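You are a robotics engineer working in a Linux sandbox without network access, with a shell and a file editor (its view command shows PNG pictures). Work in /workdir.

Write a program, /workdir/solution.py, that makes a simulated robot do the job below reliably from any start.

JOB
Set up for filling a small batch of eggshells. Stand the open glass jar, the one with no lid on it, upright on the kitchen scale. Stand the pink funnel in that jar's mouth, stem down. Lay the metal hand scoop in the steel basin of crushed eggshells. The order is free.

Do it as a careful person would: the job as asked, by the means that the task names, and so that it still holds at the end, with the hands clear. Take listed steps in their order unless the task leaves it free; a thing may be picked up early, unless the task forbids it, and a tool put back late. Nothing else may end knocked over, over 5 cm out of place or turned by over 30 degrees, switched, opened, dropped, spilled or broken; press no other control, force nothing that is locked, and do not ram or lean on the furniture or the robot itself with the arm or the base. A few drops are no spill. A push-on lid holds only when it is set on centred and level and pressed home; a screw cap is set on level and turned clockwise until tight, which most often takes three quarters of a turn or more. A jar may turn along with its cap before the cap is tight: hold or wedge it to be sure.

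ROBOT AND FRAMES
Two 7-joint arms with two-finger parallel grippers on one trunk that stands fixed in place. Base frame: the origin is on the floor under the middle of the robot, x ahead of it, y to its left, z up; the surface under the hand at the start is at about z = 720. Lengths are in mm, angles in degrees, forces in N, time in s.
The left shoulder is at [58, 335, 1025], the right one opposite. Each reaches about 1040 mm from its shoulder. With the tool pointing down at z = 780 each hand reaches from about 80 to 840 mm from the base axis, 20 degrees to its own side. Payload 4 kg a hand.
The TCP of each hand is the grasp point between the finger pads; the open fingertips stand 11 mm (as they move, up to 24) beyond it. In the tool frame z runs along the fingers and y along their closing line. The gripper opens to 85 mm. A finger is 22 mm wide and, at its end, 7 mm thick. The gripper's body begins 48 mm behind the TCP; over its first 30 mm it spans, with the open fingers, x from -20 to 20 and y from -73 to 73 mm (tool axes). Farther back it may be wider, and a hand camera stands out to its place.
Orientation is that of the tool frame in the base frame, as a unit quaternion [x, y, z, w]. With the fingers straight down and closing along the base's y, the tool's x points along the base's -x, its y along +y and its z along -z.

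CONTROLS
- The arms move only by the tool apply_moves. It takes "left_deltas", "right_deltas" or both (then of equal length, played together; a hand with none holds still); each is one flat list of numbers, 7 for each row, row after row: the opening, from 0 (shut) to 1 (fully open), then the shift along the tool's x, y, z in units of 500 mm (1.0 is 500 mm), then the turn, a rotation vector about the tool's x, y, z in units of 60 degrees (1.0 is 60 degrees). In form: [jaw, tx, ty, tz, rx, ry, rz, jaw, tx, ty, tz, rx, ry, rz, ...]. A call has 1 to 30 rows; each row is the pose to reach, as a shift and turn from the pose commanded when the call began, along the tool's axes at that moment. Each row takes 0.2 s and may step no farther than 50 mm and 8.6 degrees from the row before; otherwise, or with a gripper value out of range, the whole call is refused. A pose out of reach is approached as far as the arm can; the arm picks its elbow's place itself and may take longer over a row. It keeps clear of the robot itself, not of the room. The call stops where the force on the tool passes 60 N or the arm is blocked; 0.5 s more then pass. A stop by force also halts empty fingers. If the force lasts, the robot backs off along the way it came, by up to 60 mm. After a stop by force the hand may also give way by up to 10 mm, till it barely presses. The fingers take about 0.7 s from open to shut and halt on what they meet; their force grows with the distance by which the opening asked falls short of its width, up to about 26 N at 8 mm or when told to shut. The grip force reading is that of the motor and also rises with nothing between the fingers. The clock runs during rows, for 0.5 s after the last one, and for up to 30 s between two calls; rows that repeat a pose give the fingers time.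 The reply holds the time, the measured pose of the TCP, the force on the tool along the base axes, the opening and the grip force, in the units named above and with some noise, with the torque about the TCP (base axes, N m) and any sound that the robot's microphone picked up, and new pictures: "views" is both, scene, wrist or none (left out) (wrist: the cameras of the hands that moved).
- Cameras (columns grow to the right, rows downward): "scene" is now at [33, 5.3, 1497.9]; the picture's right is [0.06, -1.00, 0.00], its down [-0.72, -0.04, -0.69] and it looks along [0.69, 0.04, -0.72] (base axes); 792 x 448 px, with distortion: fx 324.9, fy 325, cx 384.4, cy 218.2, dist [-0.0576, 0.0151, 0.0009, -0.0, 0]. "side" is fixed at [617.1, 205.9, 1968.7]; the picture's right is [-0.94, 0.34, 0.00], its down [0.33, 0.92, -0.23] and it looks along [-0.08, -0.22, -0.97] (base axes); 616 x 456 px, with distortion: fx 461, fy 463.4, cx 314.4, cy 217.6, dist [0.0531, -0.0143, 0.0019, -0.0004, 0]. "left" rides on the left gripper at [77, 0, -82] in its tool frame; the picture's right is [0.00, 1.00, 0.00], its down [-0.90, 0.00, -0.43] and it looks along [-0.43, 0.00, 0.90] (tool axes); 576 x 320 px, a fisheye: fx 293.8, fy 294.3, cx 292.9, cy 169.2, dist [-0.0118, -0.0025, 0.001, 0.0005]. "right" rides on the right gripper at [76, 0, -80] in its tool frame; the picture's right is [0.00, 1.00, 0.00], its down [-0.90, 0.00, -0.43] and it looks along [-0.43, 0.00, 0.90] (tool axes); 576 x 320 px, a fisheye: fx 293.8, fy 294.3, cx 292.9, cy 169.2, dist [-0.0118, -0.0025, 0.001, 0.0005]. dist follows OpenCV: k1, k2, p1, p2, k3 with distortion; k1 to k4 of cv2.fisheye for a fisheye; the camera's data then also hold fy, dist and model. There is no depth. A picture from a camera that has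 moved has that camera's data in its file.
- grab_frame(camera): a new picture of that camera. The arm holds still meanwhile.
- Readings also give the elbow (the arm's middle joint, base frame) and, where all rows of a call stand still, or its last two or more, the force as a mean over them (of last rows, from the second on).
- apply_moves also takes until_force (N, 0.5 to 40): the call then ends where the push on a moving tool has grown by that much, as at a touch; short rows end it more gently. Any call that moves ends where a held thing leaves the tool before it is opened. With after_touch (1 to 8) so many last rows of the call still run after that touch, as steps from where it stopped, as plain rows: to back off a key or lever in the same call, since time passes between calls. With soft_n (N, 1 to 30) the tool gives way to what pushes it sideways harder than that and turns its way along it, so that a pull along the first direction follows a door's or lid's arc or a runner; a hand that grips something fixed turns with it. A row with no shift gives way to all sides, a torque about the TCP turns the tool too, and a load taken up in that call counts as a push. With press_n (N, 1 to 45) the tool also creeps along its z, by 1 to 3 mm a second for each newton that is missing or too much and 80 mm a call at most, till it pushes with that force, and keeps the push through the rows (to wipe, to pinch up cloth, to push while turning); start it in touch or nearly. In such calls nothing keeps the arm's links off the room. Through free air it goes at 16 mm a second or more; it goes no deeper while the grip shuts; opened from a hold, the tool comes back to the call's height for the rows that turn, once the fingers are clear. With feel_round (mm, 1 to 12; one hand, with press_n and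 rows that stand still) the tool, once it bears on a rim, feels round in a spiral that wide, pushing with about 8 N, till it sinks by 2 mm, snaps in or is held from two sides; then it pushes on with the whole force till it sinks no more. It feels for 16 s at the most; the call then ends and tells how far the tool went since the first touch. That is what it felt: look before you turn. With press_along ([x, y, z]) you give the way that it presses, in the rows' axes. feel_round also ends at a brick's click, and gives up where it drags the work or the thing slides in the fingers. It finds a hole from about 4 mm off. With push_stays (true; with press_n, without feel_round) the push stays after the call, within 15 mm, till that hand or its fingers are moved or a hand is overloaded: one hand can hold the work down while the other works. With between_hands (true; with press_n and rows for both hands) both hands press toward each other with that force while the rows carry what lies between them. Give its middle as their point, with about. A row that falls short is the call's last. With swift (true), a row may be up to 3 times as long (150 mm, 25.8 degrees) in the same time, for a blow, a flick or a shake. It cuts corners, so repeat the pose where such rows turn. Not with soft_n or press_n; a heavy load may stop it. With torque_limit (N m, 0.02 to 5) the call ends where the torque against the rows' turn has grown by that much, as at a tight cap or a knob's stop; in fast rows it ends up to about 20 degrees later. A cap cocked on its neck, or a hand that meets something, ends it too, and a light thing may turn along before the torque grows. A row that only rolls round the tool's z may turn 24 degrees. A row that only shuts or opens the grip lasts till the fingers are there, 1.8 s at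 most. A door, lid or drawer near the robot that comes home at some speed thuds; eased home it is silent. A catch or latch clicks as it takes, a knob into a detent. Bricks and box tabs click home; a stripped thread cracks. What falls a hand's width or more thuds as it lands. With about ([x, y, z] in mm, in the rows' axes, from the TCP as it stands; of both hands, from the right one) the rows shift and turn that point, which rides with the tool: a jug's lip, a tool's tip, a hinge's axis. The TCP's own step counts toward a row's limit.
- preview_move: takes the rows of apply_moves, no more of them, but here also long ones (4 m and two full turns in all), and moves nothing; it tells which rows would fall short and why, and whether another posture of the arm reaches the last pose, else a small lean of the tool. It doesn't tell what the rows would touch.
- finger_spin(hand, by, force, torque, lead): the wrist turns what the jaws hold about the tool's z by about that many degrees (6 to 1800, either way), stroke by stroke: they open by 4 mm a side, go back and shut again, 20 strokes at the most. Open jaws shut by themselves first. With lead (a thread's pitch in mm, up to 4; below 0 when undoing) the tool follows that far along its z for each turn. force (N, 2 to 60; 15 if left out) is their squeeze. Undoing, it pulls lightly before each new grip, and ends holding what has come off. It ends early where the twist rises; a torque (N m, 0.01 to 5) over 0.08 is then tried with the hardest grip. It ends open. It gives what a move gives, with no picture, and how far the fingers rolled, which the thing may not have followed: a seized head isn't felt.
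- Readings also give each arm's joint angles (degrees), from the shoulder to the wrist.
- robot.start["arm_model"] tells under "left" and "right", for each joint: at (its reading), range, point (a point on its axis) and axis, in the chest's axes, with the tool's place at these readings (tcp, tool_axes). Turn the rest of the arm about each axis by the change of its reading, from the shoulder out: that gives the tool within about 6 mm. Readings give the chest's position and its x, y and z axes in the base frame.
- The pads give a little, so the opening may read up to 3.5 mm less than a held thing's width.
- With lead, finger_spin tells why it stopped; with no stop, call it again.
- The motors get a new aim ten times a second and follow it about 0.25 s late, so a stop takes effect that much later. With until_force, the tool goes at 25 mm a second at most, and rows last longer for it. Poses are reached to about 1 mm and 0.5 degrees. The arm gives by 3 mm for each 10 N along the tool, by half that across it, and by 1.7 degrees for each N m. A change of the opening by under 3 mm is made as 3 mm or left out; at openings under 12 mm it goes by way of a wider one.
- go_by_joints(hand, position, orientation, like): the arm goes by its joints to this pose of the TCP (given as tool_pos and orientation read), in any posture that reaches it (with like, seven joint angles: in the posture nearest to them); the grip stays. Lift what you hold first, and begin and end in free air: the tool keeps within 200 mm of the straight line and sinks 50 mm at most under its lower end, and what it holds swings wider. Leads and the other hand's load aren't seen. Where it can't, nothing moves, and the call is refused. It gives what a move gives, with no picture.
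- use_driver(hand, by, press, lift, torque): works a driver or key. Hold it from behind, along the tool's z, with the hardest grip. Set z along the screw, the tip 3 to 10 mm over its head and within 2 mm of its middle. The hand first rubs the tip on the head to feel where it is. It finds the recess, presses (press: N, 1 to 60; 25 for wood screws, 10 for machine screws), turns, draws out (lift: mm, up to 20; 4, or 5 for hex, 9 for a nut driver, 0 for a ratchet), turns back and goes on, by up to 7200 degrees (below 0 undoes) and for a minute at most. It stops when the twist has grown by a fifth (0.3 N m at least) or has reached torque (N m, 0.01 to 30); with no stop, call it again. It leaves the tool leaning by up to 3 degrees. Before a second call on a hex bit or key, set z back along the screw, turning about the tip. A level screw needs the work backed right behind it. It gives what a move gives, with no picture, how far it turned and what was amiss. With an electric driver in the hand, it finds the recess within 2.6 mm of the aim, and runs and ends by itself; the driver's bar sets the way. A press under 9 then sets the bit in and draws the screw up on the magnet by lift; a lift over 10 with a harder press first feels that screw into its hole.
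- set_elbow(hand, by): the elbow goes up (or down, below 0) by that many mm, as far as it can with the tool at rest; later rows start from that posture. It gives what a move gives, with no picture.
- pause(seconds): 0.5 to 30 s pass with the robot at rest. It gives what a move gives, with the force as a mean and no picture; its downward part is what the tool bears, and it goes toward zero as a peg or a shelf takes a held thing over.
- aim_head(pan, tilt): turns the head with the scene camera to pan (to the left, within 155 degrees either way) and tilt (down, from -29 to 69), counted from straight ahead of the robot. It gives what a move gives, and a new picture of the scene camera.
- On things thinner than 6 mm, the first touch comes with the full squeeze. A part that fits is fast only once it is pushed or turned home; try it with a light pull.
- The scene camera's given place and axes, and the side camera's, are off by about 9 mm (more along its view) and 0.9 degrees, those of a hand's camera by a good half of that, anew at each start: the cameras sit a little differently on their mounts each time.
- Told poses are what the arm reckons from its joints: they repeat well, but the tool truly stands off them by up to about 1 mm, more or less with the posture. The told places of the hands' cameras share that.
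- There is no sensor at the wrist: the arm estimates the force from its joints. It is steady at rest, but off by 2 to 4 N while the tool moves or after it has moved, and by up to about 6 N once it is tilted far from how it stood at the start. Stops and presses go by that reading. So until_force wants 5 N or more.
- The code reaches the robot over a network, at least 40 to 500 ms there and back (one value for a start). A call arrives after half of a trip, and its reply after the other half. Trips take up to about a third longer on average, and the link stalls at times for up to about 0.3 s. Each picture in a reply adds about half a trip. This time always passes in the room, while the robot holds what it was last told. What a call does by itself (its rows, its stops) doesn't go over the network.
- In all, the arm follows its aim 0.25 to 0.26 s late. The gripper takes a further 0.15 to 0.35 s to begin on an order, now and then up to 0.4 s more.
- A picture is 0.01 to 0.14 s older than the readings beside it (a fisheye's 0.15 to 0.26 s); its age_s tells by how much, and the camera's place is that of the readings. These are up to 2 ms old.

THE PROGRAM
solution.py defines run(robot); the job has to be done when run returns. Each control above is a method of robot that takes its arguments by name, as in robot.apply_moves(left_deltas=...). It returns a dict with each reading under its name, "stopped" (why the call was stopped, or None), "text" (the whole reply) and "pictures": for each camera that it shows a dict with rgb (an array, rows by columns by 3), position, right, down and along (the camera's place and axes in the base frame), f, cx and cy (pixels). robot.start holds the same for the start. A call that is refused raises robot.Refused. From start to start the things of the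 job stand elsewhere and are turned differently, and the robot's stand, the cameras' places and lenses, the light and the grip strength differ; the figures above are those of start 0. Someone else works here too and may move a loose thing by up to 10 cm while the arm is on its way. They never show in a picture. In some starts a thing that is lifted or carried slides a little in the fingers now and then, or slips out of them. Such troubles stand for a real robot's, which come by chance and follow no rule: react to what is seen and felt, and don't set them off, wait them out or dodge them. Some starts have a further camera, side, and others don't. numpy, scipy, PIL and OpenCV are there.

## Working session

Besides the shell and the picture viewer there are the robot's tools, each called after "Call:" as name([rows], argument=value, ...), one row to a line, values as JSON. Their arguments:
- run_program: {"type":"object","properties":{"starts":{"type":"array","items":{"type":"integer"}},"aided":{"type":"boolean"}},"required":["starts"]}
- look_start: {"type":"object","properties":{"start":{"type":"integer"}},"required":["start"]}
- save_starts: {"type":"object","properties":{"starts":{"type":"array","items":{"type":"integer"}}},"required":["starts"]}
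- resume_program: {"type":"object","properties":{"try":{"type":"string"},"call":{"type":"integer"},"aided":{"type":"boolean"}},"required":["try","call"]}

Start 0 reads:
time: 0.0
left_tool_pos: [405.3, 218.2, 1119.2]
left_orientation: [-0.001, 1.0, 0.0, 0.0]
left_wrist_force: [0.0, 0.0, 0.0]
left_wrist_torque: [0.0, 0.0, 0.0]
left_opening: 85.2
left_grasp_force: 0.1
left_joint angles: [-18.2, 10.2, -43.7, 84.8, 7.0, 87.9, 154.5]
left_elbow: [124.0, 359.2, 1440.1]
right_tool_pos: [360.9, -106.7, 1184.4]
right_orientation: [0.001, 1.0, 0.0, 0.0]
right_wrist_force: [0.0, 0.0, 0.0]
right_wrist_torque: [0.0, 0.0, 0.0]
right_opening: 85.2
right_grasp_force: 0.1
right_joint angles: [34.0, 9.0, -2.9, 71.3, 0.5, 99.8, 143.1]
right_elbow: [117.0, -298.2, 1439.9]
chest position: [-0.1, 0.1, 1025.1]
chest axes: [[1.0, -0.0002, 0.0], [0.0002, 1.0, 0.0], [0.0, 0.0, 1.0]]
head pan, tilt: [3.4, 46.2]
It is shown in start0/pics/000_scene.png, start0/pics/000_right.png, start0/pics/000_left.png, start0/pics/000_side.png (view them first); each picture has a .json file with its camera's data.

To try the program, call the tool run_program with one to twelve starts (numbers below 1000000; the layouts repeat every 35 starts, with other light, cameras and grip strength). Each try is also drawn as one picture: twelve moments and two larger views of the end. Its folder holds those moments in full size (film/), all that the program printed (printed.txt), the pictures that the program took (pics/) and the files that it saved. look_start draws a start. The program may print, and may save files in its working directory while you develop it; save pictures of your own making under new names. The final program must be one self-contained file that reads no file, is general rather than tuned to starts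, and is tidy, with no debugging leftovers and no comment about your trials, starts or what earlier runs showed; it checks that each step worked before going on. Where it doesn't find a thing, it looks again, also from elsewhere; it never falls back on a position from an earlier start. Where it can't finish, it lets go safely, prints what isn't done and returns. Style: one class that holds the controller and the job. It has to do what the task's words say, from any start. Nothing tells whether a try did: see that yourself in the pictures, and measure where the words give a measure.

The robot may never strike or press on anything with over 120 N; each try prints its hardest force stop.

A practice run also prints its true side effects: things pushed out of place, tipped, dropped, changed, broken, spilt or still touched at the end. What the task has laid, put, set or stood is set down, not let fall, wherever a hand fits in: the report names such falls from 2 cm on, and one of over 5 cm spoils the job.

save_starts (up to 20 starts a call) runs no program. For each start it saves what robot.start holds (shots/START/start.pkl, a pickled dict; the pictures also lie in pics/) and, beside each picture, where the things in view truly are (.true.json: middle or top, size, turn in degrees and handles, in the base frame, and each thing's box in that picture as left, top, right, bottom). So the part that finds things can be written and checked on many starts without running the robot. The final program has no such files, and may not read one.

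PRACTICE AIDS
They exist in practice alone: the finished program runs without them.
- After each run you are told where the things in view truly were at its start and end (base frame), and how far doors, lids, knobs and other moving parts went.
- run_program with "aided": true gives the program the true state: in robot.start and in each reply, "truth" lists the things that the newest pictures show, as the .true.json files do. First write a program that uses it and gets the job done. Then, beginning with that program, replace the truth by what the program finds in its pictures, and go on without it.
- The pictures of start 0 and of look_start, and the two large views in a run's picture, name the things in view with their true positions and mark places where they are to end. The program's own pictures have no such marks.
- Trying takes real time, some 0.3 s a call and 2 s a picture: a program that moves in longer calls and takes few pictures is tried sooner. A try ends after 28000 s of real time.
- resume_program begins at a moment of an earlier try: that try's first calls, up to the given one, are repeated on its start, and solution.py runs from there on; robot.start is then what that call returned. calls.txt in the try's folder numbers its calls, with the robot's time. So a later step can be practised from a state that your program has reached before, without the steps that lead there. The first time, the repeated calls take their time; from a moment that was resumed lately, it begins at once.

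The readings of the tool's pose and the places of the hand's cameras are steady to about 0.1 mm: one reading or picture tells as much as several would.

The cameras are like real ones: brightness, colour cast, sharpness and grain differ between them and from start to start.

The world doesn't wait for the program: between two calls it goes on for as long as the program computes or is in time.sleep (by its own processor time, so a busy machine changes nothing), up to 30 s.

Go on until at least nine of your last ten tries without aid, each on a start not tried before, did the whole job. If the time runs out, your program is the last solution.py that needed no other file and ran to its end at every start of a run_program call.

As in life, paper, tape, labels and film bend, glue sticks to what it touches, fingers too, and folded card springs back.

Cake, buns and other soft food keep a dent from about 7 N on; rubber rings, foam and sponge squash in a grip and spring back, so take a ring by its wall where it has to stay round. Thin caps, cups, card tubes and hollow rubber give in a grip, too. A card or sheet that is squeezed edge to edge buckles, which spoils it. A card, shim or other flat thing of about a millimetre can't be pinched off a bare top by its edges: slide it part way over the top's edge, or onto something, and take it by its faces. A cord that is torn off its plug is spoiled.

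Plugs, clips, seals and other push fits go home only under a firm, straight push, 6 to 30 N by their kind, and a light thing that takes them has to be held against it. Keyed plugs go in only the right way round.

```bash
cd /workdir; ls -laR . | head -50; for f in start0/pics/*.json; do echo $f; cat $f; echo; done; nproc; free -g; python3 -c "import cv2, scipy, numpy; print(cv2.__version__, scipy.__version__, numpy.__version__)"; pip list 2>/dev/null
```

```text
.:
total 16
drwxr-xr-x  4 agent agent 4096 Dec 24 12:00 .
drwxr-xr-x 22 root  root  4096 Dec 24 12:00 ..
drwxr-xr-x  2 agent agent 4096 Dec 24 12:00 pics
drwxr-xr-x  3 agent agent 4096 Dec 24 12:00 start0

./pics:
total 8
drwxr-xr-x 2 agent agent 4096 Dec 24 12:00 .
drwxr-xr-x 4 agent agent 4096 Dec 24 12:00 ..

./start0:
total 12
drwxr-xr-x 3 agent agent 4096 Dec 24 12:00 .
drwxr-xr-x 4 agent agent 4096 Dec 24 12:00 ..
drwxr-xr-x 2 agent agent 4096 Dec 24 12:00 pics

./start0/pics:
total 1540
drwxr-xr-x 2 agent agent   4096 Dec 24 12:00 .
drwxr-xr-x 3 agent agent   4096 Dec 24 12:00 ..
-rw-r--r-- 1 agent agent    265 Jan  1  1970 000_left.json
-rw-r--r-- 1 agent agent 283242 Jan  1  1970 000_left.png
-rw-r--r-- 1 agent agent    270 Jan  1  1970 000_right.json
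-rw-r--r-- 1 agent agent 283127 Jan  1  1970 000_right.png
-rw-r--r-- 1 agent agent    269 Jan  1  1970 000_scene.json
-rw-r--r-- 1 agent agent 557400 Jan  1  1970 000_scene.png
-rw-r--r-- 1 agent agent    275 Jan  1  1970 000_side.json
-rw-r--r-- 1 agent agent 414644 Jan  1  1970 000_side.png
start0/pics/000_left.json
{"position": [328.4, 218.4, 1200.8], "right": [-0.0015, 1.0, 0.0016], "down": [0.9029, 0.0007, 0.43], "along": [0.43, 0.0021, -0.9029], "f": 293.8, "cx": 292.9, "cy": 169.2, "fy": 294.3, "dist": [-0.0118, -0.0025, 0.001, 0.0005], "model": "fisheye", "age_s": 0.202}
start0/pics/000_right.json
{"position": [285.3, -107.2, 1265.0], "right": [0.0019, 1.0, 0.0019], "down": [0.9027, -0.0026, 0.4302], "along": [0.4302, 0.0009, -0.9027], "f": 293.8, "cx": 292.9, "cy": 169.2, "fy": 294.3, "dist": [-0.0118, -0.0025, 0.001, 0.0005], "model": "fisheye", "age_s": 0.196}
start0/pics/000_scene.json
{"position": [33.0, 5.3, 1497.9], "right": [0.0598, -0.9982, 0.0], "down": [-0.7206, -0.0432, -0.6921], "along": [0.6908, 0.0414, -0.7218], "f": 324.9, "cx": 384.4, "cy": 218.2, "fy": 325.0, "dist": [-0.0576, 0.0151, 0.0009, -0.0, 0], "model": "radial", "age_s": 0.036}
start0/pics/000_side.json
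{"position": [617.1, 205.9, 1968.7], "right": [-0.9414, 0.3374, 0.0], "down": [0.3284, 0.9162, -0.2297], "along": [-0.0775, -0.2162, -0.9733], "f": 461.0, "cx": 314.4, "cy": 217.6, "fy": 463.4, "dist": [0.0531, -0.0143, 0.0019, -0.0004, 0], "model": "radial", "age_s": 0.025}
2
               total        used        free      shared  buff/cache   available
Mem:               3           0           3           0           0           3
Swap:              0           0           0
4.12.0 1.16.1 2.3.5
```

View /workdir/start0/pics/000_scene.png

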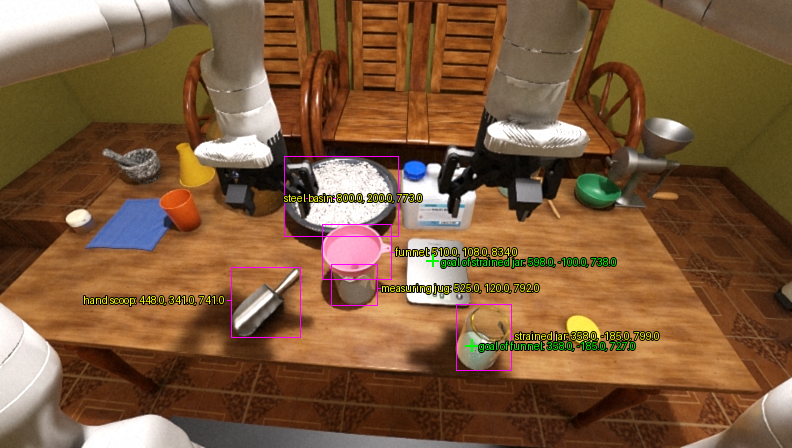

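View /workdir/start0/pics/000_right.png

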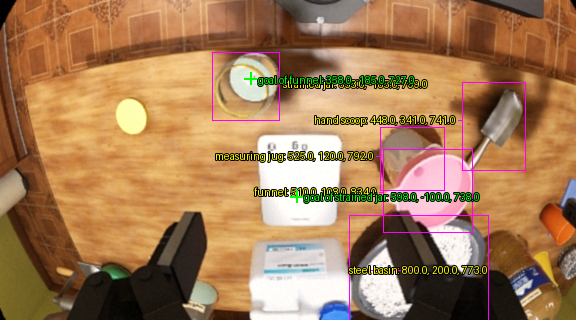

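View /workdir/start0/pics/000_left.png

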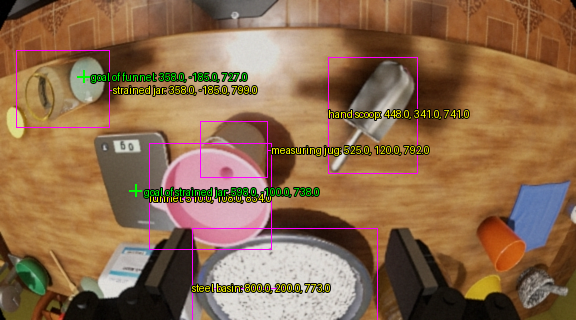

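View /workdir/start0/pics/000_side.png

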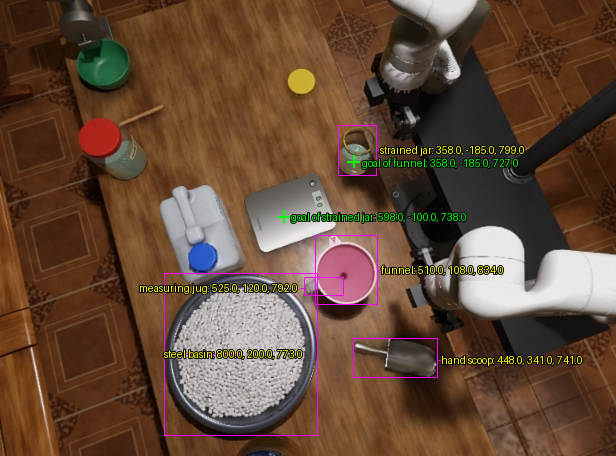

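Call:
save_starts(starts=[0,1,2,3,4,5,6,7,8,9,10,11,12,13,14,15,16,17,18,19])

```text
shots/0: start.pkl, pics/000_scene.true.json, pics/000_right.true.json, pics/000_left.true.json, pics/000_side.true.json
shots/1: start.pkl, pics/000_scene.true.json, pics/000_right.true.json, pics/000_left.true.json, pics/000_side.true.json
shots/2: start.pkl, pics/000_scene.true.json, pics/000_right.true.json, pics/000_left.true.json, pics/000_side.true.json
shots/3: start.pkl, pics/000_scene.true.json, pics/000_right.true.json, pics/000_left.true.json, pics/000_side.true.json
shots/4: start.pkl, pics/000_scene.true.json, pics/000_right.true.json, pics/000_left.true.json, pics/000_side.true.json
shots/5: start.pkl, pics/000_scene.true.json, pics/000_right.true.json, pics/000_left.true.json, pics/000_side.true.json
shots/6: start.pkl, pics/000_scene.true.json, pics/000_right.true.json, pics/000_left.true.json, pics/000_side.true.json
shots/7: start.pkl, pics/000_scene.true.json, pics/000_right.true.json, pics/000_left.true.json, pics/000_side.true.json
shots/8: start.pkl, pics/000_scene.true.json, pics/000_right.true.json, pics/000_left.true.json, pics/000_side.true.json
shots/9: start.pkl, pics/000_scene.true.json, pics/000_right.true.json, pics/000_left.true.json, pics/000_side.true.json
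shots/10: start.pkl, pics/000_scene.true.json, pics/000_right.true.json, pics/000_left.true.json, pics/000_side.true.json
shots/11: start.pkl, pics/000_scene.true.json, pics/000_right.true.json, pics/000_left.true.json, pics/000_side.true.json
shots/12: start.pkl, pics/000_scene.true.json, pics/000_right.true.json, pics/000_left.true.json, pics/000_side.true.json
shots/13: start.pkl, pics/000_scene.true.json, pics/000_right.true.json, pics/000_left.true.json, pics/000_side.true.json
shots/14: start.pkl, pics/000_scene.true.json, pics/000_right.true.json, pics/000_left.true.json, pics/000_side.true.json
shots/15: start.pkl, pics/000_scene.true.json, pics/000_right.true.json, pics/000_left.true.json, pics/000_side.true.json
shots/16: start.pkl, pics/000_scene.true.json, pics/000_right.true.json, pics/000_left.true.json, pics/000_side.true.json
shots/17: start.pkl, pics/000_scene.true.json, pics/000_right.true.json, pics/000_left.true.json, pics/000_side.true.json
shots/18: start.pkl, pics/000_scene.true.json, pics/000_right.true.json, pics/000_left.true.json, pics/000_side.true.json
shots/19: start.pkl, pics/000_scene.true.json, pics/000_right.true.json, pics/000_left.true.json, pics/000_side.true.json
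```

```bash
cd /workdir; ls -R shots/0; cat shots/0/pics/000_scene.true.json; echo; python3 -c "
import pickle
s=pickle.load(open('shots/0/start.pkl','rb'))
for k,v in s.items():
    if k=='pictures':
        for c,p in v.items():
            print(c,{kk:(vv if kk!='rgb' else vv.shape) for kk,vv in p.items()})
    else: print(k,':',v)
"
```

```text
shots/0:
pics
start.pkl

shots/0/pics:
000_left.json
000_left.png
000_left.true.json
000_right.json
000_right.png
000_right.true.json
000_scene.json
000_scene.png
000_scene.true.json
000_side.json
000_side.png
000_side.true.json
{"time_s": 0.0, "things": [{"name": "strained jar", "centre": [358.0, -185.0, 799.0], "size": [94.0, 94.0, 158.0], "yaw": -4.0, "tilt": 0, "foot_top_z": [720.0, 878.0], "box": [456, 304, 511, 370]}, {"name": "kitchen scale pan", "top": [598.0, -100.0, 738.0], "size": [146.0, 140.0], "yaw": -90.0}, {"name": "funnel", "centre": [510.0, 108.0, 834.0], "size": [158.0, 135.0, 141.0], "yaw": -90.0, "tilt": 0, "foot_top_z": [763.0, 904.0], "box": [322, 224, 391, 279]}, {"name": "hand scoop", "centre": [448.0, 341.0, 741.0], "size": [219.0, 75.0, 41.0], "yaw": -31.0, "tilt": 0, "foot_top_z": [720.0, 761.0], "handles": [[505.0, 308.0, 745.0]], "box": [231, 267, 300, 337]}, {"name": "steel basin", "centre": [800.0, 200.0, 773.0], "size": [361.0, 361.0, 106.0], "yaw": -90.0, "tilt": 0, "foot_top_z": [720.0, 826.0], "box": [284, 156, 398, 236]}, {"name": "measuring jug", "centre": [525.0, 120.0, 792.0], "size": [173.0, 120.0, 145.0], "yaw": 0.0, "tilt": 0, "foot_top_z": [720.0, 865.0], "handles": [[605.0, 120.0, 800.0]], "box": [331, 264, 377, 305]}]}
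stopped : None
text : time: 0.0
left_tool_pos: [405.3, 218.2, 1119.2]
left_orientation: [-0.001, 1.0, 0.0, 0.0]
left_wrist_force: [0.0, 0.0, 0.0]
left_wrist_torque: [0.0, 0.0, 0.0]
left_opening: 85.2
left_grasp_force: 0.1
left_joint angles: [-18.2, 10.2, -43.7, 84.8, 7.0, 87.9, 154.5]
left_elbow: [124.0, 359.2, 1440.1]
right_tool_pos: [360.9, -106.7, 1184.4]
right_orientation: [0.001, 1.0, 0.0, 0.0]
right_wrist_force: [0.0, 0.0, 0.0]
right_wrist_torque: [0.0, 0.0, 0.0]
right_opening: 85.2
right_grasp_force: 0.1
right_joint angles: [34.0, 9.0, -2.9, 71.3, 0.5, 99.8, 143.1]
right_elbow: [117.0, -298.2, 1439.9]
chest position: [-0.1, 0.1, 1025.1]
chest axes: [[1.0, -0.0002, 0.0], [0.0002, 1.0, 0.0], [0.0, 0.0, 1.0]]
head pan, tilt: [3.4, 46.2]
time : 0.0
left_tool_pos : [405.3, 218.2, 1119.2]
left_orientation : [-0.001, 1.0, 0.0, 0.0]
left_wrist_force : [0.0, 0.0, 0.0]
left_wrist_torque : [0.0, 0.0, 0.0]
left_opening : 85.2
left_grasp_force : 0.1
left_joint angles : [-18.2, 10.2, -43.7, 84.8, 7.0, 87.9, 154.5]
left_elbow : [124.0, 359.2, 1440.1]
right_tool_pos : [360.9, -106.7, 1184.4]
right_orientation : [0.001, 1.0, 0.0, 0.0]
right_wrist_force : [0.0, 0.0, 0.0]
right_wrist_torque : [0.0, 0.0, 0.0]
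right_opening : 85.2
right_grasp_force : 0.1
right_joint angles : [34.0, 9.0, -2.9, 71.3, 0.5, 99.8, 143.1]
right_elbow : [117.0, -298.2, 1439.9]
chest position : [-0.1, 0.1, 1025.1]
chest axes : [[1.0, -0.0002, 0.0], [0.0002, 1.0, 0.0], [0.0, 0.0, 1.0]]
head pan, tilt : [3.4, 46.2]
scene {'position': array([  33. ,    5.3, 1497.9]), 'right': array([ 0.0598, -0.9982,  0.    ]), 'down': array([-0.7206, -0.0432, -0.6921]), 'along': array([ 0.6908,  0.0414, -0.7218]), 'f': 324.9, 'cx': 384.4, 'cy': 218.2, 'fy': 325.0, 'dist': array([-0.0576,  0.0151,  0.0009, -0.    ,  0.    ]), 'model': 'radial', 'age_s': 0.036, 'rgb': (448, 792, 3)}
right {'position': array([ 285.3, -107.2, 1265. ]), 'right': array([0.0019, 1.    , 0.0019]), 'down': array([ 0.9027, -0.0026,  0.4302]), 'along': array([ 4.302e-01,  9.000e-04, -9.027e-01]), 'f': 293.8, 'cx': 292.9, 'cy': 169.2, 'fy': 294.3, 'dist': array([-0.0118, -0.0025,  0.001 ,  0.0005]), 'model': 'fisheye', 'age_s': 0.196, 'rgb': (320, 576, 3)}
left {'position': array([ 328.4,  218.4, 1200.8]), 'right': array([-0.0015,  1.    ,  0.0016]), 'down': array([9.029e-01, 7.000e-04, 4.300e-01]), 'along': array([ 0.43  ,  0.0021, -0.9029]), 'f': 293.8, 'cx': 292.9, 'cy': 169.2, 'fy': 294.3, 'dist': array([-0.0118, -0.0025,  0.001 ,  0.0005]), 'model': 'fisheye', 'age_s': 0.202, 'rgb': (320, 576, 3)}
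side {'position': array([ 617.1,  205.9, 1968.7]), 'right': array([-0.9414,  0.3374,  0.    ]), 'down': array([ 0.3284,  0.9162, -0.2297]), 'along': array([-0.0775, -0.2162, -0.9733]), 'f': 461.0, 'cx': 314.4, 'cy': 217.6, 'fy': 463.4, 'dist': array([ 0.0531, -0.0143,  0.0019, -0.0004,  0.    ]), 'model': 'radial', 'age_s': 0.025, 'rgb': (456, 616, 3)}
arm_model : {'left': {'at': [-18.17, 10.16, -43.71, 84.77, 7.03, 87.86, 154.49], 'range': [[-175.0, 175.0], [-126.0, 126.0], [-175.0, 175.0], [2.0, 145.0], [-175.0, 175.0], [-117.0, 117.0], [-175.0, 175.0]], 'point': [[60.0, 330.0, -128.4], [58.3, 335.1, 0.0], [91.6, 352.7, 207.1], [124.2, 358.6, 414.9], [309.7, 263.7, 407.9], [405.3, 218.2, 404.0], [405.3, 218.1, 236.5]], 'axis': [[0.0, 0.0, -1.0], [-0.3119, 0.9501, 0.0], [0.1676, 0.055, 0.9843], [0.4208, 0.8989, -0.1219], [0.9031, -0.4279, -0.0373], [0.4282, 0.9037, 0.0004], [0.0002, 0.0003, -1.0]], 'slides': [False, False, False, False, False, False, False], 'tcp': [405.3, 218.1, 94.5], 'tool_axes': [[-1.0, -0.0028, -0.0002], [-0.0028, 1.0, 0.0003], [0.0002, 0.0003, -1.0]]}, 'right': {'at': [34.05, 8.95, -2.94, 71.28, 0.47, 99.75, 143.08], 'range': [[-175.0, 175.0], [-126.0, 126.0], [-175.0, 175.0], [2.0, 145.0], [-175.0, 175.0], [-117.0, 117.0], [-175.0, 175.0]], 'point': [[60.0, -330.0, -128.4], [63.0, -334.5, 0.0], [93.7, -321.4, 207.8], [117.0, -298.0, 415.7], [277.5, -169.6, 451.1], [360.9, -106.8, 469.1], [360.8, -106.7, 301.7]], 'axis': [[0.0, 0.0, 1.0], [-0.5599, 0.8286, 0.0], [-0.1289, -0.0871, -0.9878], [-0.6012, 0.7991, 0.008], [-0.7883, -0.5914, -0.1699], [-0.6001, 0.7999, 0.0], [-0.0004, -0.0003, 1.0]], 'slides': [False, False, False, False, False, False, False], 'tcp': [360.9, -106.6, 159.6], 'tool_axes': [[-1.0, 0.0007, -0.0004], [0.0007, 1.0, 0.0003], [0.0004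, 0.0003, -1.0]]}}
```

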